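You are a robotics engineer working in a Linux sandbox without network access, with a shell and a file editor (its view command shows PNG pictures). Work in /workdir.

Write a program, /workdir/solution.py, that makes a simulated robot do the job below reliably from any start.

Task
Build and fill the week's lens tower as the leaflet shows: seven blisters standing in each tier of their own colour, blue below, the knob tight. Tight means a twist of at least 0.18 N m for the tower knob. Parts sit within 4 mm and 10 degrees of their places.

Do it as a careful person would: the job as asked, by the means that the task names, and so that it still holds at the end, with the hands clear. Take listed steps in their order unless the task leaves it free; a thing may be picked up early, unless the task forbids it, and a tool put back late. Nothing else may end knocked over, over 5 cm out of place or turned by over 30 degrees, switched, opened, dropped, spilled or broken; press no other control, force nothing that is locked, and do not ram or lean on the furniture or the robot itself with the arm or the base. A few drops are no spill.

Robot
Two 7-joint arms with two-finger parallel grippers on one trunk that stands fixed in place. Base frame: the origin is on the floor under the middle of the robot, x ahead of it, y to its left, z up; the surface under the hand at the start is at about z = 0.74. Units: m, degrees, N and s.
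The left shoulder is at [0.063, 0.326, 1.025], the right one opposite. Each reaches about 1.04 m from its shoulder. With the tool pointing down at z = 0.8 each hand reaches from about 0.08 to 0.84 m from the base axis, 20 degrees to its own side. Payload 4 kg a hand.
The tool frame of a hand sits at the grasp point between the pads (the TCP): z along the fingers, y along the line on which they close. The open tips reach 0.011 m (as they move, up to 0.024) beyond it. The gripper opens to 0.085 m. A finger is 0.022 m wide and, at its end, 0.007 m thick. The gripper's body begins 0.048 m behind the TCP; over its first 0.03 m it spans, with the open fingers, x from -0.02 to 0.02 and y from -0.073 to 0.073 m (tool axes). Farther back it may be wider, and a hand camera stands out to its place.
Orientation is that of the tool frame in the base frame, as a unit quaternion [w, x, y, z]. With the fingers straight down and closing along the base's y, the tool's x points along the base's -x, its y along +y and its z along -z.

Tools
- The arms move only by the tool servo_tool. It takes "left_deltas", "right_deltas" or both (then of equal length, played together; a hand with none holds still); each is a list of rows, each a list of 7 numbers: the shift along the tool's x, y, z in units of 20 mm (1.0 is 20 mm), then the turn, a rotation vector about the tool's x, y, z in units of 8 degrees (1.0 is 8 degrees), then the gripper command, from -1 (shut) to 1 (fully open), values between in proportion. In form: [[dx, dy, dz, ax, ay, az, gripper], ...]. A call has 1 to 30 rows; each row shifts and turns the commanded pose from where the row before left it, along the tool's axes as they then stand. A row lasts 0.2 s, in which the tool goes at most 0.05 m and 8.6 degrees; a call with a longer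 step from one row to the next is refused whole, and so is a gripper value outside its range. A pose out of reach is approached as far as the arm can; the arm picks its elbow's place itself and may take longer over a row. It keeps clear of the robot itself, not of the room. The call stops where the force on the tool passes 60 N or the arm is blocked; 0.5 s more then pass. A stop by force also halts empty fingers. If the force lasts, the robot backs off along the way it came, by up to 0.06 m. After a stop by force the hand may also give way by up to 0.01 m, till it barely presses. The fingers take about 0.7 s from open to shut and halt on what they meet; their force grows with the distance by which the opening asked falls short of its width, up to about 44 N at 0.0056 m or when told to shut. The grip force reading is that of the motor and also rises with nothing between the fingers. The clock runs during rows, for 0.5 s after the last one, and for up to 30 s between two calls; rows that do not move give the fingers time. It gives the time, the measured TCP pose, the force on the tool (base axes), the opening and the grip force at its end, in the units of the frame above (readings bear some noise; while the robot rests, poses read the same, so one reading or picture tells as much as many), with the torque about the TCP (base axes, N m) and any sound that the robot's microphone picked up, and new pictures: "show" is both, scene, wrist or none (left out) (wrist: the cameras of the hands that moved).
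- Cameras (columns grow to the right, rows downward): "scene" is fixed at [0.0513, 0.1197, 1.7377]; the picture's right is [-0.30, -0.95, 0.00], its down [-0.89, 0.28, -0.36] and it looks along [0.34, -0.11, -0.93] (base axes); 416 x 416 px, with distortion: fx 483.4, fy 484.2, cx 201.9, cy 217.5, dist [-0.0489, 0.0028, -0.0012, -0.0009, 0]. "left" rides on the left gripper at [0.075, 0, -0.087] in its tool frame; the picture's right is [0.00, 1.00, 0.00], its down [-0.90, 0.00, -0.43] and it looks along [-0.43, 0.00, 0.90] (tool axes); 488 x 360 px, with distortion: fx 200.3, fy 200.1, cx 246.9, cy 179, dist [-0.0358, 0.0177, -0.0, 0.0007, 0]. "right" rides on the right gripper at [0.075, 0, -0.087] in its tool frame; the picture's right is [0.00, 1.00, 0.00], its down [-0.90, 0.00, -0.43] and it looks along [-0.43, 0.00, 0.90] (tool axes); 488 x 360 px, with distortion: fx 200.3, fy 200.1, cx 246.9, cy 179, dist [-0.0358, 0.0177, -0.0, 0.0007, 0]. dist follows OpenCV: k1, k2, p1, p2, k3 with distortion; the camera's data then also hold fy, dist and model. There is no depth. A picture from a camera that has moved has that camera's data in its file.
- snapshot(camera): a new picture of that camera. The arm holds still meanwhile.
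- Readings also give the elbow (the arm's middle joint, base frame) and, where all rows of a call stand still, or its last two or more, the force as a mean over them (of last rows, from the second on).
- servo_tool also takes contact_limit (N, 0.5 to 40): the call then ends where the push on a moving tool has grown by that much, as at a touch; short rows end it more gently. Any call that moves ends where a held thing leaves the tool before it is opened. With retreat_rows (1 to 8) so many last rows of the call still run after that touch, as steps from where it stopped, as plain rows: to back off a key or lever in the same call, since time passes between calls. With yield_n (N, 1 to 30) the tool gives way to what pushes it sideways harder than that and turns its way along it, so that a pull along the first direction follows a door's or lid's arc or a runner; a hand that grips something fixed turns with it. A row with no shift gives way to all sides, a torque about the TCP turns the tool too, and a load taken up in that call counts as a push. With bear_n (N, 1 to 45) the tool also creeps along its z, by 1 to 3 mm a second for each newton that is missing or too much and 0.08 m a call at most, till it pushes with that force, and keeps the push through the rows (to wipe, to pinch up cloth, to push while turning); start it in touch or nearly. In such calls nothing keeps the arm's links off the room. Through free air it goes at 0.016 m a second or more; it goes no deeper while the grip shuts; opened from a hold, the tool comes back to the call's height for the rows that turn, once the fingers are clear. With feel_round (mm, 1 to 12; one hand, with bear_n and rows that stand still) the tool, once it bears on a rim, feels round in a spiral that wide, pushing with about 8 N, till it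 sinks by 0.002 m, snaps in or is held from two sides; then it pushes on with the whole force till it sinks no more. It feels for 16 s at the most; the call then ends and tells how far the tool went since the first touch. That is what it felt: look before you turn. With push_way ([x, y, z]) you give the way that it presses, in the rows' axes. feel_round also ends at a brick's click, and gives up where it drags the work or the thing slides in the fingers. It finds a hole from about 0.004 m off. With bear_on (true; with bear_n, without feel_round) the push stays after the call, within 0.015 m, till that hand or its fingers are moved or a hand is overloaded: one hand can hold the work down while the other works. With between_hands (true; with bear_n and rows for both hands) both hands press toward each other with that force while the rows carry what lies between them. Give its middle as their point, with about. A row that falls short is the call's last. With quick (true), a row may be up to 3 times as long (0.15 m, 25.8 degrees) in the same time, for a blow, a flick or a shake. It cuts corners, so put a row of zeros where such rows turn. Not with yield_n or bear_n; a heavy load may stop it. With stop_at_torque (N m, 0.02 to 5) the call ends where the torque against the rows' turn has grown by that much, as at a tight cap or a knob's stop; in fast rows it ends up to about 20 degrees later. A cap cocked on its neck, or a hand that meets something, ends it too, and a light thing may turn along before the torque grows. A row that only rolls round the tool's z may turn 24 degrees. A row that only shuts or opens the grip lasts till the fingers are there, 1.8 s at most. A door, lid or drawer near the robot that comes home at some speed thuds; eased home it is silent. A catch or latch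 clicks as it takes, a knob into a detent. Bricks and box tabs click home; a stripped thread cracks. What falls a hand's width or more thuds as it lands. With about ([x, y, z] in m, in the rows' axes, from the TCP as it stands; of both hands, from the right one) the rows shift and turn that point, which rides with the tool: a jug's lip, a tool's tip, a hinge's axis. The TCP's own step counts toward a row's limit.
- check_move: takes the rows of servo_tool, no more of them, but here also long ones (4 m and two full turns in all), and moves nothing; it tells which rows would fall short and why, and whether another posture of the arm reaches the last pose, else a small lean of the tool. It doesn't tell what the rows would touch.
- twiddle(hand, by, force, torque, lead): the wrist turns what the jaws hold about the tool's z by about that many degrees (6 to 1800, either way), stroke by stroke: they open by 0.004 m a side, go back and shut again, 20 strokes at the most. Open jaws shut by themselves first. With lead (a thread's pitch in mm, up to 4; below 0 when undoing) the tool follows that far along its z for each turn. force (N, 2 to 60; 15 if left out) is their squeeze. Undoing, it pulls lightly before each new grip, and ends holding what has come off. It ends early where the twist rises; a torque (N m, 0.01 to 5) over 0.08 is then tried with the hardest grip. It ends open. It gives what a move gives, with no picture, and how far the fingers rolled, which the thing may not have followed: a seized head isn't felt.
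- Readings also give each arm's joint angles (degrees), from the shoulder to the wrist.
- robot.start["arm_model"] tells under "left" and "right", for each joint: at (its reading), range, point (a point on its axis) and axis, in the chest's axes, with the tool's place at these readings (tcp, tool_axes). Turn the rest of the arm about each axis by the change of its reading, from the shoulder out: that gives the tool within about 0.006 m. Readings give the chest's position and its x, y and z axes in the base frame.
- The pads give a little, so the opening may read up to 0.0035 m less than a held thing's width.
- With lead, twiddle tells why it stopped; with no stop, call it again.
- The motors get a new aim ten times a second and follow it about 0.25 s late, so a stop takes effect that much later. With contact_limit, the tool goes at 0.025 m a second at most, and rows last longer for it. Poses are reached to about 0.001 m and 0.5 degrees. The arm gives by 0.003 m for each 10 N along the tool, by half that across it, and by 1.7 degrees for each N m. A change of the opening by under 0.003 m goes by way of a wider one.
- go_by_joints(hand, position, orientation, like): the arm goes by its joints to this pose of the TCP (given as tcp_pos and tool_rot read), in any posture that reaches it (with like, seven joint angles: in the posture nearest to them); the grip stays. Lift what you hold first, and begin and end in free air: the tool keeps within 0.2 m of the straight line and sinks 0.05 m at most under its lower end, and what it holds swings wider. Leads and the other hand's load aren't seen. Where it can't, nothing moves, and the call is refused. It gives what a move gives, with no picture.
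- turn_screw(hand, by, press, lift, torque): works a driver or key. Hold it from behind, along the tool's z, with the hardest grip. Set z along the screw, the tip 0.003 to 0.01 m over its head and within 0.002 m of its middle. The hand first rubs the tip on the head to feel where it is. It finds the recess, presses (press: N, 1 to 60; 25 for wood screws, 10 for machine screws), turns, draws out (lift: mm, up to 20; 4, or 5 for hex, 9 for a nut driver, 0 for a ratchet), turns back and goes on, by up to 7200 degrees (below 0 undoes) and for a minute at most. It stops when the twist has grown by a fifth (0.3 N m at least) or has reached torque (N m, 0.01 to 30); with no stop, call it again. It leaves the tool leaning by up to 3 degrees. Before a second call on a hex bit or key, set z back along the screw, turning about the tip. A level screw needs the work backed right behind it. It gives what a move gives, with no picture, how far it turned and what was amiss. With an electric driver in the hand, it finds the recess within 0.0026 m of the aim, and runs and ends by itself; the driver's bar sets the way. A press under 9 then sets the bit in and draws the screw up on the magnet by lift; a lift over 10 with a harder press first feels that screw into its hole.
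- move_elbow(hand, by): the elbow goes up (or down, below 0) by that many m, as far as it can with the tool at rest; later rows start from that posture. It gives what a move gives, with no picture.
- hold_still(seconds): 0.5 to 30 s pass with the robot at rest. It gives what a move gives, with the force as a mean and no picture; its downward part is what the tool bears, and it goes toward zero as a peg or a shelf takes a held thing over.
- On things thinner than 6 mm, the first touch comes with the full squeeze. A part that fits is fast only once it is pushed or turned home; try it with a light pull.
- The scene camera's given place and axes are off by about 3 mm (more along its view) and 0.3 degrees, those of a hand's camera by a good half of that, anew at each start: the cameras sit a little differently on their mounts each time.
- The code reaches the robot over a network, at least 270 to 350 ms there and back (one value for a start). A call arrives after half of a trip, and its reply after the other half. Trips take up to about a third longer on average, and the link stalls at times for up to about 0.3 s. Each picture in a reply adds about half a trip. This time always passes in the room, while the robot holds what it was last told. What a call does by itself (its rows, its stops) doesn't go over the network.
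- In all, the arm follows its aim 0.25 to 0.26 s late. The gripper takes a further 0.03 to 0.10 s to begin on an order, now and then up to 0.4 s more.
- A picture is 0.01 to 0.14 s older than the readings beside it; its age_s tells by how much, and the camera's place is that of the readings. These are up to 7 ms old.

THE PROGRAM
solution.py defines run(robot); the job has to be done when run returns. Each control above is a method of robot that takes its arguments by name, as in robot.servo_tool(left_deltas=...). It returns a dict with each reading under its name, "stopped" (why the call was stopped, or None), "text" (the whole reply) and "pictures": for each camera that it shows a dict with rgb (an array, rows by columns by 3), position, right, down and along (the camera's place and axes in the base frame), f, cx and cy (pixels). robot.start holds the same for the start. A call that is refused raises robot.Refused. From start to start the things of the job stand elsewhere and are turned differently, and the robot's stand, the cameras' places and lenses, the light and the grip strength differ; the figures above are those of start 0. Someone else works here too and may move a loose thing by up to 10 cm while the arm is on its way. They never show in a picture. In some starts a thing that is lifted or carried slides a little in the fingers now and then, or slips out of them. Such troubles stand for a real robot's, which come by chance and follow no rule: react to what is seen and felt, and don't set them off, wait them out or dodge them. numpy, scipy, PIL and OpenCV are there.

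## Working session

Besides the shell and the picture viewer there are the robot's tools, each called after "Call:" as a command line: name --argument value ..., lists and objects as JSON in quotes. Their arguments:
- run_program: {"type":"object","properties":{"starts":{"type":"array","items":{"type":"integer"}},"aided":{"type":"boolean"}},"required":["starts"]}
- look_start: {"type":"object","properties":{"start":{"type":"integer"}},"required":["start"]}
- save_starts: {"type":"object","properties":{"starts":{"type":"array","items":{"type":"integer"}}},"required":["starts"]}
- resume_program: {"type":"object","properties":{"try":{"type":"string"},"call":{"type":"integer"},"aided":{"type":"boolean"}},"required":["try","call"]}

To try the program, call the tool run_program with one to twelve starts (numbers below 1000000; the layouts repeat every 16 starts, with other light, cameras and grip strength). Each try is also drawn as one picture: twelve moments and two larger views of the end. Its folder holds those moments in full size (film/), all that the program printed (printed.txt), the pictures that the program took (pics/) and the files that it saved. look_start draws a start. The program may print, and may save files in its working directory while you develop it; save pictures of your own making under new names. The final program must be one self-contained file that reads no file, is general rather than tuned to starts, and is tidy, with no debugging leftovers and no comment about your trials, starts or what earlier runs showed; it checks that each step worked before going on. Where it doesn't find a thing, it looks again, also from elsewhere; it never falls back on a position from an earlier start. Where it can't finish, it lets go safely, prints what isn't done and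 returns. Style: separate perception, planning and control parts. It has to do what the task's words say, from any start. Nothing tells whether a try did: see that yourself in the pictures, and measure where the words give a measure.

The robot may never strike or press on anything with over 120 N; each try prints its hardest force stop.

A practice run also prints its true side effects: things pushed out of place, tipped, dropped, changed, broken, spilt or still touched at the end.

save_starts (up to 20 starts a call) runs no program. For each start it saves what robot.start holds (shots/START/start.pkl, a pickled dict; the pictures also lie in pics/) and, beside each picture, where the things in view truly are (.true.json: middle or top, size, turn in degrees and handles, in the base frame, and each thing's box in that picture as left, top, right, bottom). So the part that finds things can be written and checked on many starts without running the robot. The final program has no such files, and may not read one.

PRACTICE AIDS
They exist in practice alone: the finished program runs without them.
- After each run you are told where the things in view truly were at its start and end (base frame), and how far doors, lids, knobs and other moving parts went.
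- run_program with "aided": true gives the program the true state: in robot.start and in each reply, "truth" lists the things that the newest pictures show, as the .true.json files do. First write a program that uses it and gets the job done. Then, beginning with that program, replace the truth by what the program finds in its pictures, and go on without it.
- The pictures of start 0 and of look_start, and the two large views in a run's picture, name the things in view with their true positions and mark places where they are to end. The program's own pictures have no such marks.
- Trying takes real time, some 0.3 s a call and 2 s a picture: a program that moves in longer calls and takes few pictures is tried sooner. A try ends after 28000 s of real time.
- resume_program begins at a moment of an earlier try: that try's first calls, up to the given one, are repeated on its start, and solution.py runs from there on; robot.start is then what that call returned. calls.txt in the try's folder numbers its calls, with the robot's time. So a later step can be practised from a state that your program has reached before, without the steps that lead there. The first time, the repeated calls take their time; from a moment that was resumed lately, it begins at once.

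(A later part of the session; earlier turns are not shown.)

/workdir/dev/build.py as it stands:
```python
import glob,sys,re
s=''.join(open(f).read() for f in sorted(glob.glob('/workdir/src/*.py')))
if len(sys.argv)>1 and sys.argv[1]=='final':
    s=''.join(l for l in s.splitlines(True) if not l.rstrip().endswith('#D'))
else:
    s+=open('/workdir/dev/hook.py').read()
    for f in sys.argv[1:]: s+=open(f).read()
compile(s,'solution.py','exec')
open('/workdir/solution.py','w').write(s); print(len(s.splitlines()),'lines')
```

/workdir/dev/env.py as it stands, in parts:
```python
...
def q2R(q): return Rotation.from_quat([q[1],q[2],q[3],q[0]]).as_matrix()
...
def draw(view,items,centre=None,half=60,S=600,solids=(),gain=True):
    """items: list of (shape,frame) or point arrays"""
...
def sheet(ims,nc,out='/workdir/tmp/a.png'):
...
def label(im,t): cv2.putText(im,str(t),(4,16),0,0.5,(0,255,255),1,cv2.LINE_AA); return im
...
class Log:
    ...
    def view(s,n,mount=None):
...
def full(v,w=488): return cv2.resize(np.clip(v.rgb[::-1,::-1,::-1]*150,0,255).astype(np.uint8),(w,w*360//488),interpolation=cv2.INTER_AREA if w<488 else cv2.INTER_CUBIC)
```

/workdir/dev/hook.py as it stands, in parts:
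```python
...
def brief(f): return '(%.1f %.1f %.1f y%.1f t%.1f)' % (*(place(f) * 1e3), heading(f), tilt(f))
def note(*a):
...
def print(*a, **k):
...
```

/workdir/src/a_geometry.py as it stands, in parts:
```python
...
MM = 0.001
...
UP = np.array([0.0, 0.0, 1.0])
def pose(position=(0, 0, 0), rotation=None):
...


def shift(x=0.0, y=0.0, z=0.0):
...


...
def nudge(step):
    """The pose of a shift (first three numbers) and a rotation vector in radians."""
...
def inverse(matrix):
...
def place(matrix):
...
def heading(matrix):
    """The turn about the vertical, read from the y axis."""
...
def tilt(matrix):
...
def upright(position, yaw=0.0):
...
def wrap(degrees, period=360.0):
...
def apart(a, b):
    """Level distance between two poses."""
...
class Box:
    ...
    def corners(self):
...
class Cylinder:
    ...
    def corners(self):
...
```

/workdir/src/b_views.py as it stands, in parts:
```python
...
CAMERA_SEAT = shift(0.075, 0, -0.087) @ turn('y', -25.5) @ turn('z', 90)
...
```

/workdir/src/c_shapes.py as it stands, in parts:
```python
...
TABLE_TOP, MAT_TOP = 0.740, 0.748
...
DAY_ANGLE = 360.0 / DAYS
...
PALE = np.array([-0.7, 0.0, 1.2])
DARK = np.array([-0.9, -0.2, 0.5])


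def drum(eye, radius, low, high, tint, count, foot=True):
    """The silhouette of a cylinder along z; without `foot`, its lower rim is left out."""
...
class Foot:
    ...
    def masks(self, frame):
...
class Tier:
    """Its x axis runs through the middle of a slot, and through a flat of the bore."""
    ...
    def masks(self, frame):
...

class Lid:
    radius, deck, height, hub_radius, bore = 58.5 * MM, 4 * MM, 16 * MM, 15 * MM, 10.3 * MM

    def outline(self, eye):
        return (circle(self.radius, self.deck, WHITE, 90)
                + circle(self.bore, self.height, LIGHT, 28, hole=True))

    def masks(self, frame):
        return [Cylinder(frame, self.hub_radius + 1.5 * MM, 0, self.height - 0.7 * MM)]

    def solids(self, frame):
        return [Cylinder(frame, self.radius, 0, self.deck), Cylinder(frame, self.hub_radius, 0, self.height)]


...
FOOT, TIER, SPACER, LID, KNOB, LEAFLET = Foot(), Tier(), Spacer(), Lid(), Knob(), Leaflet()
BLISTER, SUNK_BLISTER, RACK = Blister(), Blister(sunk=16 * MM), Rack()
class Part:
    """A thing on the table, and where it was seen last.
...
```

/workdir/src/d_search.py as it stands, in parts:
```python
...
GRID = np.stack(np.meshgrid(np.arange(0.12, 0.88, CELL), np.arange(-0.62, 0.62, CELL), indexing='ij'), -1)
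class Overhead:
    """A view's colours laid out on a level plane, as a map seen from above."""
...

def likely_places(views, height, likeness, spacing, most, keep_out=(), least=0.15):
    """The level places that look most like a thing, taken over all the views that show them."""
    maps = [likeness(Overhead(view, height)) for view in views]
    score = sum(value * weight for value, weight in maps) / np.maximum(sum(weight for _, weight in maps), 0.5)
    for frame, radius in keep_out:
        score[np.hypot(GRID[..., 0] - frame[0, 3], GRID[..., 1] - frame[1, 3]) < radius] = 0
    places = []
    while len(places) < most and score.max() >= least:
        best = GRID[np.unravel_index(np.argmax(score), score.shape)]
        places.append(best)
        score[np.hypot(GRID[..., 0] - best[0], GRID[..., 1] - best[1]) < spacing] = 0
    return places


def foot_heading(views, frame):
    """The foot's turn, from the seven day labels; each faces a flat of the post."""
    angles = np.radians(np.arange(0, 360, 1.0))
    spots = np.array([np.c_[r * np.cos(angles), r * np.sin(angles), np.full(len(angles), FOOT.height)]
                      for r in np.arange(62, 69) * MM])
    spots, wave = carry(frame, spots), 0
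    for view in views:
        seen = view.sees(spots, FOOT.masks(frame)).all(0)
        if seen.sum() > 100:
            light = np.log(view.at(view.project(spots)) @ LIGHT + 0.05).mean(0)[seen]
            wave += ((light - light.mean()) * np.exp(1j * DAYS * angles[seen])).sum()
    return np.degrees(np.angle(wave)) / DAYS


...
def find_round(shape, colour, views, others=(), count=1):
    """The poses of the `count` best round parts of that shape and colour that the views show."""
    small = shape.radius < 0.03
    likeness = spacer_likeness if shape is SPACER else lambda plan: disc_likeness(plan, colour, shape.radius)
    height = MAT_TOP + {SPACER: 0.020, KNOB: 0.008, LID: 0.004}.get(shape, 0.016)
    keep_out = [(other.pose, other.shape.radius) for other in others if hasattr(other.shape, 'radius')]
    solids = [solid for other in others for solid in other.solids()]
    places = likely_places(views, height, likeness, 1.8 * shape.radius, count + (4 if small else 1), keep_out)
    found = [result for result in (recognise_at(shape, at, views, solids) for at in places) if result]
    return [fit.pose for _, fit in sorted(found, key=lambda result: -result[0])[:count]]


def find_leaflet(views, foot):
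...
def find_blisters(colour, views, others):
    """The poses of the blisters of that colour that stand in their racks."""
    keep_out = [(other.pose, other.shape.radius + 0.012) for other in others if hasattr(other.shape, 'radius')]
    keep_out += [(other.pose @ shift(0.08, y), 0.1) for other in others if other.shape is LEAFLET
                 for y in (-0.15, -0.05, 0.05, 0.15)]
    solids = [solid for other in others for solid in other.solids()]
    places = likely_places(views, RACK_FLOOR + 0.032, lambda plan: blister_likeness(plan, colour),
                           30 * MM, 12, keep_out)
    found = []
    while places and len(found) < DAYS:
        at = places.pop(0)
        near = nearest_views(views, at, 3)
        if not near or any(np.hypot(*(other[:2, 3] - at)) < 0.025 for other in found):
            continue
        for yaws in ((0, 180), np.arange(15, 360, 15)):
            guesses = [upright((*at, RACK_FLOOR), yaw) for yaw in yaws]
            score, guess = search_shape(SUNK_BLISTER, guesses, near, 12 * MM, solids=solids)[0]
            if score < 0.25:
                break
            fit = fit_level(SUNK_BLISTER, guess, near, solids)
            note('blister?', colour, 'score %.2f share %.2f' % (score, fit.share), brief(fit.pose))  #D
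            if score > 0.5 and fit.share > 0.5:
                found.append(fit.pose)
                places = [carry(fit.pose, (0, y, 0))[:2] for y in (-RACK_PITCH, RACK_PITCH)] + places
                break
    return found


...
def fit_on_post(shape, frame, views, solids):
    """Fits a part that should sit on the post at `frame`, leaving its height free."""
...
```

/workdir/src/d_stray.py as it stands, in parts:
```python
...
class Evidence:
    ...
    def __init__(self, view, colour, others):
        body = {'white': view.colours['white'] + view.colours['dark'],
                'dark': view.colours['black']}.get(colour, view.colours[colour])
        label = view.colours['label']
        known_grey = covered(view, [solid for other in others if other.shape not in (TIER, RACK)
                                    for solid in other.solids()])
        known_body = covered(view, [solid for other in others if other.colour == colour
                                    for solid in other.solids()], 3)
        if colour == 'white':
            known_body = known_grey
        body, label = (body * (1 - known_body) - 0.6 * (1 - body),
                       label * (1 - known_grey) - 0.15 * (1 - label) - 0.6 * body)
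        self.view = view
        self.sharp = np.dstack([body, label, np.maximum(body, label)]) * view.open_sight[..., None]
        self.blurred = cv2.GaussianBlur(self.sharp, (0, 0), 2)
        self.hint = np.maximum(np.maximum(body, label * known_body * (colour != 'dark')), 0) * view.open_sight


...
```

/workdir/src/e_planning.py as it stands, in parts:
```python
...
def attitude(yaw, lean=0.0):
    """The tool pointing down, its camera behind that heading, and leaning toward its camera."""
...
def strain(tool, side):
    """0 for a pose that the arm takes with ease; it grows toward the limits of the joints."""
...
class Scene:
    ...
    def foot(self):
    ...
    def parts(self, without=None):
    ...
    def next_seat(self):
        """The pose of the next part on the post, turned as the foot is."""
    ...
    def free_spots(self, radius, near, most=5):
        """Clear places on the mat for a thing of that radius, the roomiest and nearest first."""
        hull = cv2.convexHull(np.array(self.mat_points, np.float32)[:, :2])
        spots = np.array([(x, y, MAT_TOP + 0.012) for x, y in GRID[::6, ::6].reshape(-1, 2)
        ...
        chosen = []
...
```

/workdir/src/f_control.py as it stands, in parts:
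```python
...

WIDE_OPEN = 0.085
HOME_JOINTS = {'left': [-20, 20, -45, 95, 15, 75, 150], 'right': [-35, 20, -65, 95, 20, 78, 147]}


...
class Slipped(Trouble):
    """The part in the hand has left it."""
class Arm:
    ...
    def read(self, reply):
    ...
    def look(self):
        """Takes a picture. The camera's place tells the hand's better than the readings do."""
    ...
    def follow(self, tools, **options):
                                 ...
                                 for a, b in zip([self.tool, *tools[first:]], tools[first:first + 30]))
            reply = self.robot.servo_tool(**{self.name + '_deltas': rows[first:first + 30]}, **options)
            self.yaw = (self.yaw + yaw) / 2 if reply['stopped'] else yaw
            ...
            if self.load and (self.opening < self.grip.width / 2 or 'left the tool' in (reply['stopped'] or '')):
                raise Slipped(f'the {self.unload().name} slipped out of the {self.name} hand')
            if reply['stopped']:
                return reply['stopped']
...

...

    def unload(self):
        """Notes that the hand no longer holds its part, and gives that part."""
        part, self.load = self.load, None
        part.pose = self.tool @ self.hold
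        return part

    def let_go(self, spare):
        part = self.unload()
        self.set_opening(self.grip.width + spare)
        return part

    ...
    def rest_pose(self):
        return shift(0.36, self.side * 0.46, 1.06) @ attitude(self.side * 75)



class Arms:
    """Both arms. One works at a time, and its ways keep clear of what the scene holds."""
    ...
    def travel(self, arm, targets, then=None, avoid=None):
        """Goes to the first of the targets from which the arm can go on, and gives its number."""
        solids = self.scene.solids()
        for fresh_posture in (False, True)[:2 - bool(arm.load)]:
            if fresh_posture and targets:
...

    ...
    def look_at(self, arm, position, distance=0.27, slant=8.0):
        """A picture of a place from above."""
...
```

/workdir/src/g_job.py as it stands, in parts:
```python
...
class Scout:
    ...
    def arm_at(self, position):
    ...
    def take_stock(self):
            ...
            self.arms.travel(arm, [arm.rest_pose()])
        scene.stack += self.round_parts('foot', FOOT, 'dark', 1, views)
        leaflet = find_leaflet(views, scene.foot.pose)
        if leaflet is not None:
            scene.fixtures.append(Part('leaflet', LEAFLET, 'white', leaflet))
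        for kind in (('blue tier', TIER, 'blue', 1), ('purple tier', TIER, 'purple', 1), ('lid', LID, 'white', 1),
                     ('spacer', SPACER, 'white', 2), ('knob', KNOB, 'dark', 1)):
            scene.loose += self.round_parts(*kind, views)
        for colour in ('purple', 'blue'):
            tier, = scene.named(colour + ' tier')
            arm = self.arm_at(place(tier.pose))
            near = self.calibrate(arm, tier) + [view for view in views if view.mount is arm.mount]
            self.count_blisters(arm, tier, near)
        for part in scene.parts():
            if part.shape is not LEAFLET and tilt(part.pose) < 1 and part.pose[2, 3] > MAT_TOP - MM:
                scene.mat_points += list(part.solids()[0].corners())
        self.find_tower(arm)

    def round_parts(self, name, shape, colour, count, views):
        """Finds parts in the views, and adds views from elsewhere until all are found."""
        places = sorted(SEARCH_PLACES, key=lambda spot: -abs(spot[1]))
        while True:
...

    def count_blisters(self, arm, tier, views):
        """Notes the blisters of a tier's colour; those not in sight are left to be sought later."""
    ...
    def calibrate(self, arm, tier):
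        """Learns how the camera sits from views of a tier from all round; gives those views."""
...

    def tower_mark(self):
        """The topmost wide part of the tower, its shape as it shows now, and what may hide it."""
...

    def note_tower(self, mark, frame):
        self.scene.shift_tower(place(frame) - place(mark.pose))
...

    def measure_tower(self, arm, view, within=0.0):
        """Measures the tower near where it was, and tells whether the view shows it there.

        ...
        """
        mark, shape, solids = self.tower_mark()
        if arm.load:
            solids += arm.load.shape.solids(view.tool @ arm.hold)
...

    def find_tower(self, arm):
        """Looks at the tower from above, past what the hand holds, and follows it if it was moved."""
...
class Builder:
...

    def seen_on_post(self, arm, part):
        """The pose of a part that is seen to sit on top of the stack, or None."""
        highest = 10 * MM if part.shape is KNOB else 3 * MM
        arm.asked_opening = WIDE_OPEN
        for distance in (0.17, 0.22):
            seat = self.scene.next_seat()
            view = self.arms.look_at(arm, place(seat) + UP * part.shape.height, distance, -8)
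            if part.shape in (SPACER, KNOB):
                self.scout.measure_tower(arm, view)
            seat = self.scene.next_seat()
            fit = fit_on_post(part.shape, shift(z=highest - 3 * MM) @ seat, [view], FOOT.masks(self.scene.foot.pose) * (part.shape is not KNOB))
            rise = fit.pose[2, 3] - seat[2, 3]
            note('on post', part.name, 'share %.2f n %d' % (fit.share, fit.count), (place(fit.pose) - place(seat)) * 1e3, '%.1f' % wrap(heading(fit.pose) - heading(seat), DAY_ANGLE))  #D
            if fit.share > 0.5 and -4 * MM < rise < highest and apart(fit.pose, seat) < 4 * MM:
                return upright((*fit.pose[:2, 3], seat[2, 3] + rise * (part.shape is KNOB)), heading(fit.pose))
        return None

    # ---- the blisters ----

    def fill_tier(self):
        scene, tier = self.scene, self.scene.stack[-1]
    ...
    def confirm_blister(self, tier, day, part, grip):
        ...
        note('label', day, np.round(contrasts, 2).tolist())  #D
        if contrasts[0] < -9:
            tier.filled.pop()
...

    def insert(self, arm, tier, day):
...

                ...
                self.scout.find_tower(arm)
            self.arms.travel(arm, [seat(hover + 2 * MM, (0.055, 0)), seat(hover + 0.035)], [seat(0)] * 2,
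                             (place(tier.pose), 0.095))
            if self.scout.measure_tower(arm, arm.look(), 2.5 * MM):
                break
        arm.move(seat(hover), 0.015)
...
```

View /workdir/tmp/a.png

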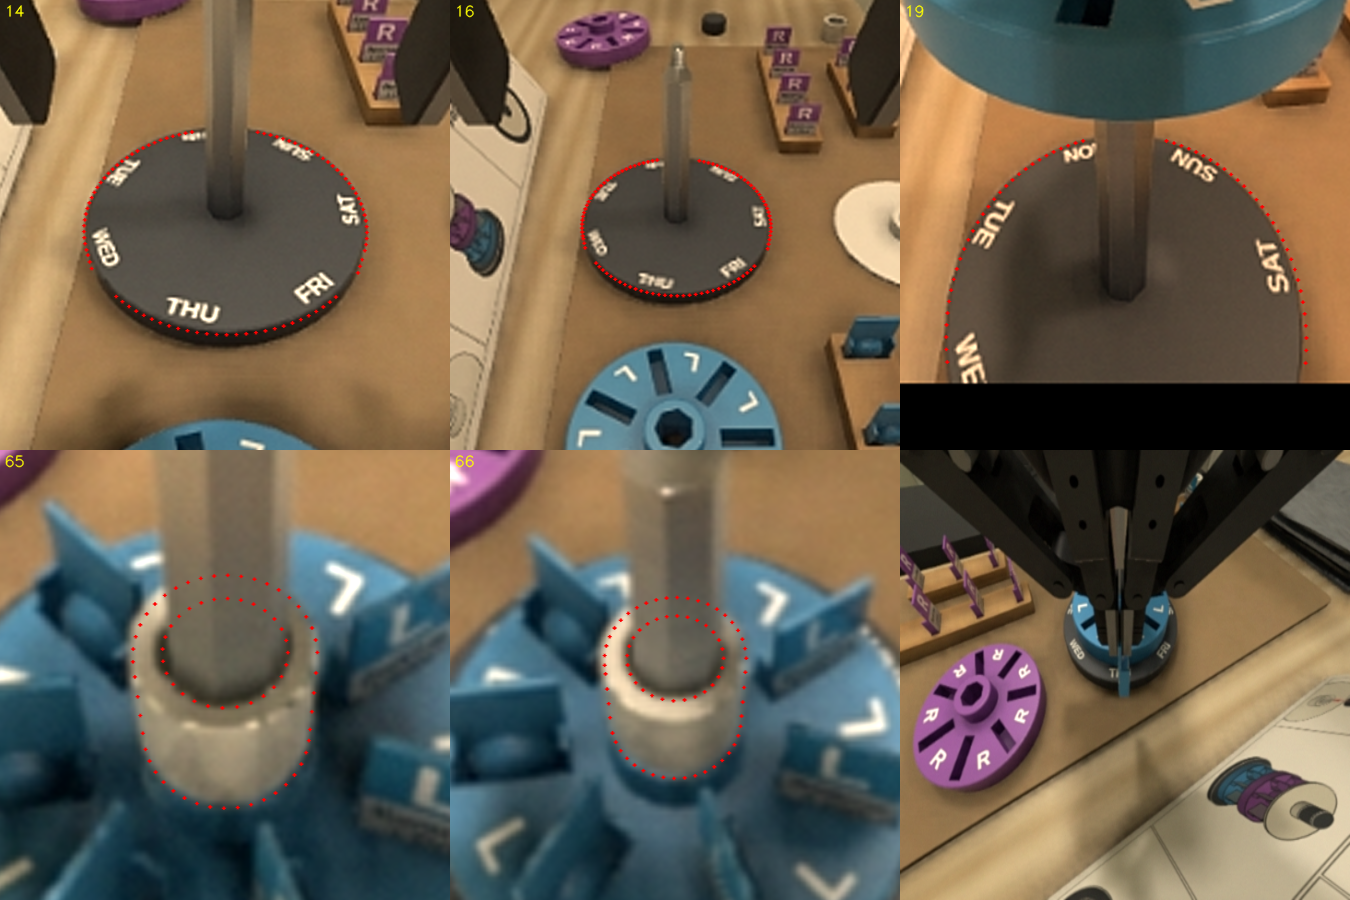

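```bash
cd /workdir; cat > tmp/g2.py <<'E'
exec(open('/workdir/dev/env.py').read())
L=Log('021_start11'); v=L.view(14)
for a,b,f in v.state['parts']:
    if b not in('Blister','Rack'): print(a,brief(f))
E
python tmp/g2.py; cat tmp/c1.py; python tmp/c1.py 021_start0 left 335 345;  python tmp/c1.py 021_start4 left 117 121; grep -v "blister?\|recognise\|refit blister\| lean [0-9]* gap\|TRUE" runs/021_start8/notes.txt | cut -c1-170 | grep "insert\|label\|no way\|check\|PRINT\|pressed\|lower\|on post" | head -50
```

```text
blue tier (596.4 116.8 748.0 y25.6 t0.0)
purple tier (683.0 -375.1 744.8 y10.4 t6.5)
lid (404.3 -52.9 748.0 y0.0 t0.0)
spacer (656.0 214.0 748.0 y0.0 t0.0)
spacer (383.9 -412.2 738.8 y-0.4 t12.5)
knob (540.4 -428.5 740.0 y-0.0 t0.0)
leaflet (721.6 -46.2 744.0 y3.6 t0.0)
foot (595.0 -54.0 740.0 y0.0 t0.0)
exec(open('/workdir/dev/env.py').read())
L=Log(sys.argv[1]); h=sys.argv[2]
for i in range(int(sys.argv[3]),int(sys.argv[4])+1):
    e=L.L[i-1]; r=e.get('reply',{}); a=e['args']; d=a.get(h+'_deltas')
    print(i,e['name'],len(d) if d else '', 'grip %.2f'%d[-1][6] if d else '', {k:v for k,v in a.items() if 'deltas' not in k}, (r.get('stopped') or '')[:50], r.get(h+'_tcp_pos',''), r.get(h+'_ft_force',''), r.get(h+'_opening',''))
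335 snapshot   {'camera': 'left'}    
336 servo_tool 1 grip -1.00 {}  [0.4737, 0.0577, 0.9601] [0.5, -0.4, 0.2] 0.0296
337 servo_tool 1 grip -1.00 {}  [0.474, 0.0598, 0.96] [0.6, 0.0, -1.3] 0.0296
338 servo_tool 1 grip -1.00 {}  [0.4735, 0.0581, 0.9615] [0.7, -0.3, 0.0] 0.0296
339 servo_tool 1 grip -1.00 {}  [0.4738, 0.0594, 0.96] [-0.4, -0.5, -0.5] 0.0296
340 servo_tool 30 grip -1.00 {'contact_limit': 6}  [0.4737, 0.0572, 0.8719] [0.0, 0.1, -0.3] 0.0296
341 servo_tool 10 grip -1.00 {'contact_limit': 6}  [0.4737, 0.0558, 0.8417] [0.3, 0.8, -0.3] 0.0296
342 servo_tool 1 grip -0.04 {}  [0.4736, 0.0555, 0.8418] [0.4, -0.2, 0.2] 0.0406
343 servo_tool 4 grip -0.04 {}  [0.4727, 0.0561, 0.9569] [-0.1, -0.7, 0.2] 0.0406
344 check_move 2 grip 1.00 {}    
345 servo_tool 2 grip 1.00 {}  [0.4652, 0.0436, 0.911] [-0.3, 0.5, 1.1] 0.0852
117 servo_tool 1 grip -1.00 {}  [0.3768, 0.1627, 0.8078] [-0.1, 0.3, -0.5] 0.0024
118 servo_tool 6 grip -1.00 {}  [0.377, 0.1637, 0.8701] [-0.1, 0.6, -0.1] 0.0024
119 check_move 8 grip -1.00 {}    
120 servo_tool 7 grip -1.00 {} stopped in row 7 (left hand): the held thing left  [0.557, 0.0921, 0.8568] [0.2, 1.6, 0.0] 0.0
121 servo_tool 2 grip -1.00 {}  [0.5568, 0.0921, 0.8962] [0.8, -0.1, -0.8] 0.0
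[64 116 p16] lower blue tier False [-0.  -0.7 -0.7] F [ 0.8 -4.6  2.1]
[69 122 p17] on post blue tier share 0.98 n 207 [ 0.1 -0.7 -1.1] -0.2
[121 213 p30] insert 0 False [-0.6 -0.3  0.7] F [ 0.6 -0.4 -0.6]
[126 218 p31] label 0 [1.04, -0.04]
[139 236 p33] check left hand would fall short: row 1, 2, 4 (row 1: joint 4 at its end (1 is at the shoulder); short by 0.017 m and 0.0 degrees; another posture of the ar
[139 236 p33] no way left 0 (598.5 98.5 963.3 y-120.0 t160.0)
[140 236 p33] check left hand would fall short: row 1, 2, 4 (row 1: joint 4 at its end (1 is at the shoulder); short by 0.017 m and 0.0 degrees; another posture of the ar
[140 236 p33] no way left 1 (543.9 3.8 963.3 y60.0 t160.0)
[141 236 p33] check left hand would fall short: row 1, 2, 4, 5 (row 1: joint 4 at its end (1 is at the shoulder); short by 0.017 m and 0.0 degrees; another posture of the
[141 236 p33] no way left 2 (571.2 105.8 963.3 y-90.0 t160.0)
[142 236 p33] check left hand would fall short: row 1, 2, 4, 5 (row 1: joint 4 at its end (1 is at the shoulder); short by 0.017 m and 0.0 degrees; another posture of the
[142 236 p33] no way left 3 (523.9 23.8 963.3 y30.0 t160.0)
[143 236 p33] check left hand would fall short: row 1, 2, 4, 5 (row 1: joint 4 at its end (1 is at the shoulder); short by 0.017 m and 0.0 degrees; another posture of the
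[144 236 p33] check left hand would fall short: row 1, 2, 3, 4, 5, 6, 7, 8, 9, 10 (row 1: joint 4 at its end (1 is at the shoulder); short by 0.017 m and 0.0 degrees; ano
[144 236 p33] no way left 4 (543.9 98.5 963.3 y-60.0 t160.0)
[145 236 p33] check left hand would fall short: row 1, 2, 4, 5 (row 1: joint 4 at its end (1 is at the shoulder); short by 0.017 m and 0.0 degrees; another posture of the
[146 236 p33] check left hand would fall short: row 1, 2, 3, 4, 5, 6, 7, 8, 9 (row 1: joint 4 at its end (1 is at the shoulder); short by 0.017 m and 0.0 degrees; another
[146 236 p33] no way left 5 (516.5 51.1 963.3 y-0.0 t160.0)
[159 265 p35] insert 1 False [0.6 0.3 1.1] F [ 1.5 -0.3 -1.2]
[164 270 p36] label 1 [1.03, -0.01]
[184 302 p40] insert 2 False [ 0.1 -0.2 -0.1] F [ 0.1 -0.3 -0.1]
[189 308 p41] label 2 [0.91, -0.04]
[210 343 p45] insert 3 False [ 0.9 -0.1  0.8] F [-0.2 -0.3 -0.2]
[215 349 p46] label 3 [0.98, 0.02]
[236 385 p50] insert 4 False [-0.3 -0.   1.6] F [0.3 0.4 0.9]
[242 399 p51] label 4 [0.99, -0.16]
[263 432 p55] insert 5 False [-0.6 -0.9  1. ] F [-0.1 -0.3  0.1]
[268 437 p56] label 5 [1.05, -0.05]
[291 469 p60] insert 6 False [0.1 0.6 0.9] F [ 0.2 -0.6  0.9]
[296 474 p61] label 6 [1.03, 0.15]
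[319 521 p64] lower spacer False [ 0.6  1.1 -1.2] F [-1.1 -2.5  0.3]
[324 527 p65] on post spacer share 0.12 n 32 [-0.1 -0.2 -6.1] -0.0
[327 530 p66] on post spacer share 0.03 n 34 [-0. -0.  0.] 0.0
[373 653 p80] check left hand would fall short: row 12, 13, 14, 15, 16 (row 12: joint 4 at its end (1 is at the shoulder); short by 0.003 m and 4.0 degrees; no clear post
[373 653 p80] no way left 0 (717.1 28.6 879.7 y-120.0 t175.0)
[374 653 p80] check left hand would fall short: row 10, 11, 12, 13, 14, 15, 16, 17, 18, 19, 20, 21, 22, 23, 24, 25, 26, 27, 28, 29, 30 (row 10: joint 4 at its end (1 is a
[374 653 p80] no way left 1 (736.6 21.5 879.7 y-100.0 t175.0)
[375 653 p80] check left hand would fall short: row 11, 12, 13, 14, 15, 16, 17, 18, 19, 20, 21, 28, 29, 30 (row 11: joint 4 at its end (1 is at the shoulder); short by 0.
[375 653 p80] no way left 2 (717.8 29.8 919.6 y-120.0 t175.0)
[376 653 p80] check left hand would fall short: row 9, 10, 11, 12, 13, 14, 15, 16, 17, 18, 19, 20, 21, 22, 23, 24, 25, 26, 27, 28, 29, 30 (row 9: joint 4 at its end (1 is
[376 653 p80] no way left 3 (736.9 22.9 919.6 y-100.0 t175.0)
[377 653 p80] check left hand would fall short: row 9, 10, 11, 12, 13, 14, 15, 16, 17, 18, 19, 20, 21, 22, 23, 24, 25, 26, 27, 28, 29, 30 (row 9: joint 4 at its end (1 is
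[377 653 p80] no way left 4 (759.2 149.3 944.8 y-100.0 t170.0)
[378 653 p80] check left hand would fall short: row 10, 11, 12, 13, 14, 15, 16, 17, 18, 19, 20, 21, 22, 23, 24, 25, 26, 27, 28, 29, 30 (row 10: joint 4 at its end (1 is a
[378 653 p80] no way left 5 (718.7 31.3 969.6 y-120.0 t175.0)
[403 721 p83] check left hand would fall short: row 6, 7, 8, 9, 10, 11, 12, 13 (row 6: joint 4 at its end (1 is at the shoulder); short by 0.01 m and 7.0 degrees; no clea
[403 721 p83] no way left 0 (774.7 35.2 969.6 y-100.0 t175.0)
[406 733 p83] check left hand would fall short: row 26, 27, 28, 29, 30 (row 26: joint 4 at its end (1 is at the shoulder); short by 0.014 m and 8.0 degrees; no clear post
[406 733 p83] no way left 0 (774.7 35.2 969.6 y-100.0 t175.0)
[413 752 p85] check left hand would fall short: row 6, 7, 8, 9, 10, 11, 12, 13 (row 6: joint 4 at its end (1 is at the shoulder); short by 0.006 m and 4.0 degrees; no cle
```

```bash
cd /workdir; cat > tmp/g3.py <<'E'
exec(open('/workdir/dev/env.py').read())
for run in ('021_start0','021_start8','021_start4'):
  L=Log(run)
  for h in ('left',):
    prev=None; errs=[]; cmd=None; cam=[]
    for i,e in enumerate(L.L):
        r=e.get('reply',{}); d=e['args'].get(h+'_deltas')
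        if e['name']=='snapshot' and e['args']['camera']==h and prev is not None:
            p=e['pics'][h]; T=pose(p['position'],np.array([p['right'],p['down'],p['along']]).T)@inverse(CAMERA_SEAT)
            cam.append(np.r_[place(T)-place(prev)]*1e3)
        if e['name']=='go_by_joints': prev=None; errs.append(np.full(3,np.nan))
        if e['name']!='servo_tool' or not d: continue
        T=pose(r[h+'_tcp_pos'],q2R(r[h+'_tool_rot']))
        if prev is not None and not r['stopped']:
            E=prev.copy()
            for row in d: E=E@nudge(np.r_[np.array(row[:3])*.02,np.radians(np.array(row[3:6])*8)])
            small=np.linalg.norm(place(E)-place(prev))<0.05
            errs.append((place(T)-place(E))*1e3 if small else np.full(3,np.nan))
        else: errs.append(np.full(3,np.nan))
        prev=T
    X=np.array(errs); print(run,h,'sd',np.nanstd(X,0),'lag1',np.nanmean(X[1:]*X[:-1],0)/np.nanvar(X,0),'lag2',np.nanmean(X[2:]*X[:-2],0)/np.nanvar(X,0), 'cam-read mean',np.mean(cam,0),'sd',np.std(cam,0))
E
python tmp/g3.py
```

```text
021_start0 left sd [0.78 0.79 0.82] lag1 [-0.35 -0.31 -0.19] lag2 [-0.07 -0.02 -0.26] cam-read mean [-0.63 -0.86  0.56] sd [0.28 0.31 0.31]
021_start8 left sd [0.78 0.7  0.77] lag1 [-0.16 -0.2  -0.17] lag2 [-0.18 -0.17  0.15] cam-read mean [0.62 0.53 0.54] sd [0.32 0.35 0.41]
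021_start4 left sd [0.65 0.7  0.59] lag1 [-0.13 -0.35 -0.15] lag2 [-0.34 -0.32  0.12] cam-read mean [-1.29 -0.01  0.65] sd [0.19 0.27 0.3 ]
```

```bash
cd /workdir; cat > tmp/ed.py <<'E'
def sub(f,a,b,n=1):
    p='/workdir/src/'+f; s=open(p).read()
    assert s.count(a)>=1 and (n is None or s.count(a)==n),(f,s.count(a),a[:60])
    open(p,'w').write(s.replace(a,b))
def cut(f,a,z,b):
    p='/workdir/src/'+f; s=open(p).read()
    assert s.count(a)==1,(f,s.count(a),a[:60]); i=s.index(a); j=s.index(z,i+1) if z else len(s)
    open(p,'w').write(s[:i]+b+s[j:])
E
cat > tmp/p1.py <<'E'
exec(open('/workdir/tmp/ed.py').read())
sub('e_planning.py',"np.array(self.mat_points, np.float32)[:, :2]","np.array(self.mat_points)[:, :2].astype(np.float32)")
# keep-out by solids
cut('d_search.py','def likely_places','def foot_heading','''def likely_places(views, height, likeness, spacing, most, solids, room):
    """The level places that look most like a thing in the views, and have `room` to the solids."""
    maps = [likeness(Overhead(view, height)) for view in views]
    score = sum(value * weight for value, weight in maps) / np.maximum(sum(weight for _, weight in maps), 0.5)
    places = []
    while len(places) < most and score.max() >= 0.15:
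        best = GRID[np.unravel_index(np.argmax(score), score.shape)]
        free = all(solid.distance(np.r_[best, MAT_TOP + 0.01]) > room for solid in solids)
        places += [best] * free
        score[np.hypot(GRID[..., 0] - best[0], GRID[..., 1] - best[1]) < (spacing if free else 0.012)] = 0
    return places


''')
sub('d_search.py',"""    keep_out = [(other.pose, other.shape.radius) for other in others if hasattr(other.shape, 'radius')]
""","")
sub('d_search.py',"count + (4 if small else 1), keep_out)","count + (4 if small else 1),\n                           solids, 0.5 * shape.radius)")
cut('d_search.py',"    keep_out = [(other.pose, other.shape.radius + 0.012)","    solids = [solid","")
sub('d_search.py',"30 * MM, 12, keep_out)","30 * MM, 12, solids, 0.012)")
sub('d_search.py',"if small else 1),\n","if small else 1),\n")
# spacer on the post
sub('c_shapes.py',"DARK = np.array([-0.9, -0.2, 0.5])\n","DARK = np.array([-0.9, -0.2, 0.5])\nNOT_TIER = np.array([0.4, 0.7, -1.0])\n")
sub('c_shapes.py',"class Lid:",'''class ThreadedSpacer(Spacer):
    """A spacer as it shows on the post, against the colour of a tier."""

    def outline(self, eye):
        return drum(eye, self.radius, 0, self.height, NOT_TIER, 60)


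class Lid:''')
# leaflet in the evidence
sub('d_stray.py',"""for other in others if other.colour == colour
                                    for""","""for other in others if other.colour == colour or other.shape is LEAFLET
                                    for""")
sub('d_stray.py',"label * known_body * (colour != 'dark')), 0)","label * known_body * (colour != 'dark')), 0)")
# slip place
sub('f_control.py',"""            reply = self.robot.servo_tool(""","""            track = [self.tool, *tools[first:first + 30]]
            reply = self.robot.servo_tool(""")
sub('f_control.py',"""                raise Slipped(f'the {self.unload().name} slipped out of the {self.name} hand')
""","""                reached = np.argmin([np.linalg.norm(place(tool) - place(self.tool)) for tool in track])
                part = self.unload(track[max(reached - SLIP_NOTICE, 0)])
                raise Slipped(f'the {part.name} slipped out of the {self.name} hand')
""")
sub('f_control.py',"WIDE_OPEN = 0.085\n","WIDE_OPEN = 0.085\nSLIP_NOTICE = 4  # rows that pass before the robot reports a lost part\n")
sub('f_control.py','''    def unload(self):
        """Notes that the hand no longer holds its part, and gives that part."""
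        part, self.load = self.load, None
        part.pose = self.tool @ self.hold''','''    def unload(self, tool):
        """Notes that the part left the hand at that pose, and gives the part."""
        part, self.load = self.load, None
        part.pose = tool @ self.hold''')
sub('f_control.py',"part = self.unload()\n","part = self.unload(self.tool)\n")
sub('f_control.py',"(False, True)[:2 - bool(arm.load)]","(False, True)")
sub('f_control.py',"attitude(self.side * 75)\n\n\n\n","attitude(self.side * 75)\n\n\n")
# stock taking
cut('g_job.py',"        scene.stack += self.round_parts('foot'","    def round_parts",'''        scene.stack += self.round_parts('foot', FOOT, 'dark', 1, views)
        leaflet = find_leaflet(views, scene.foot.pose)
        if leaflet is not None:
            scene.fixtures.append(Part('leaflet', LEAFLET, 'white', leaflet))
        for colour in ('purple', 'blue'):
            scene.loose += self.round_parts(colour + ' tier', TIER, colour, 1, views)
        for tier in list(scene.loose):
            arm = self.arm_at(place(tier.pose))
            views += self.calibrate(arm, tier)
            self.count_blisters(arm, tier, [view for view in views if view.mount is arm.mount])
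        scene.stack.clear()
        scene.stack += self.round_parts('foot', FOOT, 'dark', 1, views)
        for kind in (('lid', LID, 'white', 1), ('spacer', SPACER, 'white', 2), ('knob', KNOB, 'dark', 1)):
            scene.loose += self.round_parts(*kind, views)
        scene.mat_points = [corner for part in scene.parts() for corner in part.solids()[0].corners()
                            if part.shape is not LEAFLET and tilt(part.pose) < 1 and part.pose[2, 3] > MAT_TOP - MM]
        for part in scene.parts(): note('stock', part.name, brief(part.pose)) if part.shape not in (RACK, BLISTER) else None  #D
        self.find_tower(arm)

''')
cut('g_job.py',"    def tower_mark(self):","    def note_tower",'''    def tower_mark(self, mark=None):
        """A wide part of the tower, by default the topmost; its shape as it shows, and what hides it."""
        mark = mark or [part for part in self.scene.stack if part.shape in (FOOT, TIER, LID)][-1]
        solids = self.scene.solids(without=mark) + FOOT.masks(self.scene.foot.pose) * (mark.shape is TIER)
        return mark, Tier(mark.filled) if mark.shape is TIER else mark.shape, solids

''')
sub('g_job.py',"def measure_tower(self, arm, view, within=0.0):","def measure_tower(self, arm, view, within=0.0, mark=None):")
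sub('g_job.py',"""        mark, shape, solids = self.tower_mark()
        if arm.load:""","""        mark, shape, solids = self.tower_mark(mark)
        if arm.load:""")
sub('g_job.py',"""            self.arms.travel(arm, [seat(hover + 2 * MM, (0.055, 0)), seat(hover + 0.035)], [seat(0)] * 2,
                             (place(tier.pose), 0.095))
            if self.scout.measure_tower(arm, arm.look(), 2.5 * MM):
""","""            beside, above = seat(hover + 2 * MM, (0.055, 0)), seat(hover + 0.035)
            waits = [above] if strain(beside, arm.side) > strain(above, arm.side) + 1.5 else [beside, above]
            self.arms.travel(arm, waits, [seat(0)] * 2, (place(tier.pose), 0.095))
            if self.scout.measure_tower(arm, arm.look(), 4 * MM, self.scene.foot):
""")
sub('g_job.py',"contrasts[0] < -9","contrasts[0] < 0.25")
cut('g_job.py',"    def seen_on_post","    # ---- the blisters",'''    def seen_on_post(self, arm, part):
        """The pose of a part that is seen to sit on top of the stack, or None."""
        highest = 10 * MM if part.shape is KNOB else 3 * MM
        shape = ThreadedSpacer() if part.shape is SPACER else part.shape
        arm.asked_opening = WIDE_OPEN
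        for distance in (0.17, 0.22, 0.19):
            seat = self.scene.next_seat()
            view = self.arms.look_at(arm, place(seat) + UP * shape.height, distance, -8)
            if part.shape in (SPACER, KNOB):
                self.scout.measure_tower(arm, view)
            seat = self.scene.next_seat()
            solids = [] if shape is KNOB else [*self.scene.solids(), *FOOT.masks(self.scene.foot.pose)]
            fit = fit_on_post(shape, shift(z=highest - 3 * MM) @ seat, [view], solids)
            rise = fit.pose[2, 3] - seat[2, 3]
            note('on post', part.name, 'share %.2f n %d' % (fit.share, fit.count), (place(fit.pose) - place(seat)) * 1e3, '%.1f' % wrap(heading(fit.pose) - heading(seat), DAY_ANGLE))  #D
            if fit.share > 0.5 and -4 * MM < rise < highest and apart(fit.pose, seat) < 4 * MM:
                return upright((*fit.pose[:2, 3], seat[2, 3] + rise * (shape is KNOB)), heading(fit.pose))
        return None

''')
E
python tmp/p1.py; cat > tmp/g1.py <<'E'
exec(open('/workdir/dev/env.py').read())
ims=[]
for run,ns in (('021_start0',(65,66)),('021_start8',(65,66))):
  L=Log(run)
  for n in ns:
    v=L.view(n); foot=[p for p in v.parts if p.name=='foot'][0]
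    solids=[s for p in v.parts for s in p.solids()]+FOOT.masks(foot.pose)
    seat=foot.pose@shift(z=.0502)
    for dz in (0,.004,-.004):
        f=fit_on_post(ThreadedSpacer(),shift(z=dz)@seat,[v],solids); print(run,n,f.share,f.count,(place(f.pose)-place(seat))*1e3)
    ims.append(label(draw(v,[(ThreadedSpacer(),f.pose)],half=45,S=330,solids=solids),n))
sheet(ims,4)
E
python tmp/g1.py
```

```text
021_start0 65 1.0 45 [ 1.37 -0.54  3.3 ]
021_start0 65 1.0 45 [ 1.42 -0.48  3.52]
021_start0 65 1.0 45 [ 1.31 -0.61  3.07]
021_start0 66 0.9347826086956522 46 [ 1.31 -0.77  1.87]
021_start0 66 0.9565217391304348 46 [ 1.36 -0.69  2.17]
021_start0 66 0.9130434782608695 46 [ 1.26 -0.85  1.52]
021_start8 65 1.0 46 [-0.42 -0.17  2.07]
021_start8 65 1.0 46 [-0.41 -0.22  2.2 ]
021_start8 65 1.0 46 [-0.42 -0.12  1.96]
021_start8 66 1.0 47 [-0.08 -0.21  0.59]
021_start8 66 1.0 47 [-0.08 -0.27  0.74]
021_start8 66 1.0 47 [-0.08 -0.14  0.41]
```

View /workdir/tmp/a.png

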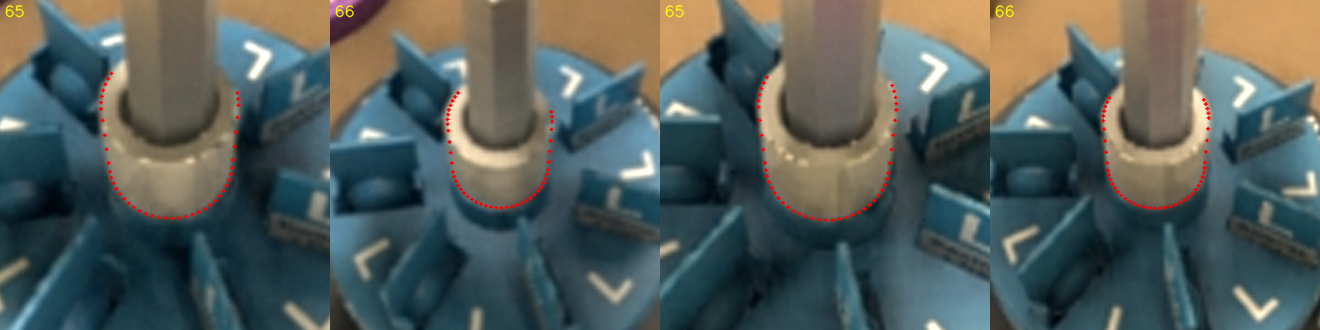

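```bash
cd /workdir; cat > tmp/p2.py <<'E'
exec(open('/workdir/tmp/ed.py').read())
sub('g_job.py',"highest = 10 * MM if part.shape is KNOB else 3 * MM","highest = {KNOB: 11 * MM, SPACER: 6 * MM}.get(part.shape, 3.5 * MM)")
sub('g_job.py',"shift(z=highest - 3 * MM) @ seat","shift(z=(highest - 3.5 * MM) / 2) @ seat")
E
python tmp/p2.py; python dev/build.py; cat > tmp/n.sh <<'E'
#!/bin/bash
# n.sh run pattern [width]
grep -v "blister?\|recognise\| lean [0-9]* gap" /workdir/runs/$1/notes.txt | grep -e "$2" | cut -c1-${3:-150}
E
chmod +x tmp/n.sh
```

```text
2221 lines
```

Call:
run_program --starts '[0,4,8,11]' --aided true

```text
start 0: the program ran to its end; ended at 2667 s after 1347 calls; force stops 0; side effects: none; picture: runs/022_start0/film.png
truly, at the start (base frame, m): tower foot middle [0.471, 0.05, 0.829], turned -90.0 degrees; blue tier middle [0.494, 0.257, 0.765], turned -38.0 degrees; spacer ring middle [0.247, 0.346, 0.761], turned 165.0 degrees; blue lens blister middle [0.376, 0.165, 0.775], turned 0.0 degrees; blue lens blister middle [0.376, 0.217, 0.775], turned 0.0 degrees; blue lens blister middle [0.376, 0.269, 0.775], turned 0.0 degrees; blue lens blister middle [0.376, 0.321, 0.775], turned 0.0 degrees; blue lens blister middle [0.296, 0.191, 0.775], turned 0.0 degrees; blue lens blister middle [0.296, 0.243, 0.775], turned 0.0 degrees; blue lens blister middle [0.296, 0.295, 0.775], turned 0.0 degrees; purple tier middle [0.496, -0.118, 0.765], turned -90.0 degrees; spacer ring middle [0.314, -0.308, 0.753], turned -132.0 degrees; purple lens blister middle [0.376, -0.065, 0.775], turned -180.0 degrees; purple lens blister middle [0.376, -0.117, 0.775], turned -180.0 degrees; purple lens blister middle [0.376, -0.169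, 0.775], turned -180.0 degrees; purple lens blister middle [0.376, -0.221, 0.775], turned -180.0 degrees
truly, at the end (base frame, m): tower foot middle [0.469, 0.051, 0.829], turned -90.0 degrees; blue tier middle [0.469, 0.051, 0.781], turned -39.0 degrees; purple tier middle [0.469, 0.051, 0.841], turned -39.0 degrees; spacer ring middle [0.469, 0.051, 0.871], turned -133.0 degrees; purple lens blister middle [0.504, 0.034, 0.851], turned -26.0 degrees; purple lens blister middle [0.477, 0.012, 0.851], turned -77.0 degrees; purple lens blister middle [0.444, 0.02, 0.851], turned -129.0 degrees; purple lens blister middle [0.429, 0.051, 0.851], turned 180.0 degrees; purple lens blister middle [0.444, 0.082, 0.851], turned 129.0 degrees; purple lens blister middle [0.478, 0.09, 0.851], turned 77.0 degrees; purple lens blister middle [0.505, 0.069, 0.851], turned 24.0 degrees; dust cover middle [0.306, 0.05, 0.756], turned -90.0 degrees; tower knob middle [0.553, -0.258, 0.758], turned 5.0 degrees; folded grey t-shirt middle [0.456, 0.544, 0.769], turned -91.0 degrees; folded grey t-shirt middle [0.462, 0.546, 0.749], turned -94.0 degrees
the tower is out of sight
the tower is out of sight
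the purple tier does not go down the post
there is no room to grip the spacer
the spacer could not be picked up
the spacer could not be picked up
the right arm finds no way
the spacer could not be picked up
the right arm finds no way
the spacer could not be picked up
Stopped: the spacer is not on the post. Not done: the second spacer, the lid, the knob.

start 4: the program ran to its end; ended at 1172 s after 564 calls; force stops 0; side effects: none; picture: runs/022_start4/film.png
truly, at the start (base frame, m): tower foot middle [0.471, 0.05, 0.829], turned -90.0 degrees; blue tier middle [0.496, 0.218, 0.765], turned -90.0 degrees; spacer ring middle [0.557, 0.332, 0.761], turned -113.0 degrees; blue lens blister middle [0.376, 0.165, 0.775], turned 0.0 degrees; blue lens blister middle [0.376, 0.217, 0.775], turned 0.0 degrees; blue lens blister middle [0.376, 0.269, 0.775], turned 0.0 degrees; blue lens blister middle [0.376, 0.321, 0.775], turned 0.0 degrees; blue lens blister middle [0.296, 0.191, 0.775], turned 0.0 degrees; blue lens blister middle [0.296, 0.243, 0.775], turned 0.0 degrees; blue lens blister middle [0.296, 0.295, 0.775], turned 0.0 degrees; purple tier middle [0.496, -0.118, 0.765], turned -90.0 degrees; spacer ring middle [0.276, -0.282, 0.757], turned -147.0 degrees; purple lens blister middle [0.376, -0.065, 0.775], turned -180.0 degrees; purple lens blister middle [0.376, -0.117, 0.775], turned -180.0 degrees; purple lens blister middle [0.376, -0.169, 0.775], turned -180.0 degrees; purple lens blister middle [0.376, -0.221, 0.775], turned -180.0 degrees
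truly, at the end (base frame, m): tower foot middle [0.471, 0.05, 0.829], turned -90.0 degrees; blue tier middle [0.511, 0.221, 0.765], turned -86.0 degrees; blue lens blister middle [0.376, 0.165, 0.775], turned 0.0 degrees; blue lens blister middle [0.376, 0.217, 0.775], turned 0.0 degrees; blue lens blister middle [0.296, 0.191, 0.775], turned 0.0 degrees; blue lens blister middle [0.296, 0.243, 0.775], turned 0.0 degrees; spacer ring middle [0.276, -0.282, 0.757], turned -147.0 degrees; purple lens blister middle [0.376, -0.065, 0.775], turned -180.0 degrees; purple lens blister middle [0.376, -0.169, 0.775], turned -180.0 degrees; purple lens blister middle [0.376, -0.221, 0.775], turned -180.0 degrees; purple lens blister middle [0.296, -0.091, 0.775], turned -180.0 degrees; purple lens blister middle [0.296, -0.143, 0.775], turned -180.0 degrees; purple lens blister middle [0.296, -0.195, 0.775], turned -180.0 degrees; dust cover middle [0.286, 0.059, 0.756], turned 83.0 degrees; tower knob middle [0.288, -0.045, 0.758], turned -27.0 degrees; folded grey t-shirt middle [0.449, 0.548, 0.769], turned -89.0 degrees
the tower is out of sight
the tower is out of sight
the tower is out of sight
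the tower is out of sight
the blue tier could not be picked up
the tower is out of sight
the blue tier could not be picked up
the tower is out of sight
Stopped: the blue tier is not on the post. Not done: the blue tier, the blue blisters, the first spacer, the purple tier, the purple blisters, the second spacer, the lid, the knob.

start 8: the program ran to its end; ended at 2198 s after 1137 calls; force stops 0; side effects: none; picture: runs/022_start8/film.png
truly, at the start (base frame, m): tower foot middle [0.571, 0.05, 0.829], turned -90.0 degrees; blue tier middle [0.596, 0.218, 0.765], turned -90.0 degrees; spacer ring middle [0.683, 0.317, 0.757], turned 13.0 degrees; blue lens blister middle [0.476, 0.165, 0.775], turned 0.0 degrees; blue lens blister middle [0.476, 0.217, 0.775], turned 0.0 degrees; blue lens blister middle [0.476, 0.269, 0.775], turned 0.0 degrees; blue lens blister middle [0.476, 0.321, 0.775], turned 0.0 degrees; blue lens blister middle [0.396, 0.191, 0.775], turned 0.0 degrees; blue lens blister middle [0.396, 0.243, 0.775], turned 0.0 degrees; blue lens blister middle [0.396, 0.295, 0.775], turned 0.0 degrees; purple tier middle [0.596, -0.118, 0.765], turned -90.0 degrees; spacer ring middle [0.384, -0.243, 0.761], turned -178.0 degrees; purple lens blister middle [0.476, -0.065, 0.775], turned -180.0 degrees; purple lens blister middle [0.476, -0.117, 0.775], turned -180.0 degrees; purple lens blister middle [0.476, -0.169, 0.775], turned -180.0 degrees; purple lens blister middle [0.476, -0.221, 0.775], turned -180.0 degrees
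truly, at the end (base frame, m): tower foot middle [0.571, 0.052, 0.829], turned -90.0 degrees; blue tier middle [0.571, 0.052, 0.781], turned -92.0 degrees; purple tier middle [0.571, 0.052, 0.841], turned -92.0 degrees; purple lens blister middle [0.608, 0.068, 0.851], turned 24.0 degrees; dust cover middle [0.571, 0.052, 0.892], turned -81.0 degrees; tower knob middle [0.488, -0.294, 0.75], turned -85.0 degrees; folded grey t-shirt middle [0.549, 0.548, 0.769], turned -89.0 degrees; folded grey t-shirt middle [0.556, 0.551, 0.749], turned -91.0 degrees
the purple blister slipped out of the right hand
the purple blister slipped out of the right hand
the lid slipped out of the right hand
the lid is nowhere to be seen
the right arm finds no way
the left arm finds no way
the lid is nowhere to be seen
the lid is nowhere to be seen
there is no room to grip the lid
Stopped: the lid is not on the post. Not done: the lid, the knob.

start 11: the program ran to its end; ended at 8308 s after 3888 calls; force stops 0; side effects: none; picture: runs/022_start11/film.png
truly, at the start (base frame, m): tower foot middle [0.594, -0.054, 0.829], turned 13.0 degrees; blue tier middle [0.596, 0.118, 0.765], turned -90.0 degrees; spacer ring middle [0.656, 0.216, 0.761], turned -172.0 degrees; blue lens blister middle [0.476, 0.065, 0.775], turned 0.0 degrees; blue lens blister middle [0.476, 0.117, 0.775], turned 0.0 degrees; blue lens blister middle [0.476, 0.169, 0.775], turned 0.0 degrees; blue lens blister middle [0.476, 0.221, 0.775], turned 0.0 degrees; blue lens blister middle [0.396, 0.091, 0.775], turned 0.0 degrees; blue lens blister middle [0.396, 0.143, 0.775], turned 0.0 degrees; blue lens blister middle [0.396, 0.195, 0.775], turned 0.0 degrees; purple tier middle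 [0.685, -0.375, 0.763], turned -156.0 degrees; spacer ring middle [0.384, -0.408, 0.753], turned -123.0 degrees; purple lens blister middle [0.476, -0.165, 0.775], turned -180.0 degrees; purple lens blister middle [0.476, -0.217, 0.775], turned -180.0 degrees; purple lens blister middle [0.476, -0.269, 0.775], turned -180.0 degrees; purple lens blister middle [0.476, -0.321, 0.775], turned -180.0 degrees
truly, at the end (base frame, m): tower foot middle [0.594, -0.054, 0.829], turned 12.0 degrees; blue tier middle [0.594, -0.054, 0.781], turned -90.0 degrees; purple tier middle [0.594, -0.054, 0.841], turned -145.0 degrees; dust cover middle [0.594, -0.054, 0.892], turned -94.0 degrees; tower knob middle [0.594, -0.054, 0.91], turned -90.0 degrees; folded grey t-shirt middle [0.549, 0.448, 0.769], turned -89.0 degrees; folded grey t-shirt middle [0.557, 0.451, 0.749], turned -91.0 degrees
the right arm finds no way
the knob could not be picked up
the knob could not be picked up
the knob could not be picked up
the right arm finds no way
the knob is nowhere to be seen
the right arm finds no way
the knob could not be picked up
Stopped: the knob is not on the post. Not done: the knob.
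```

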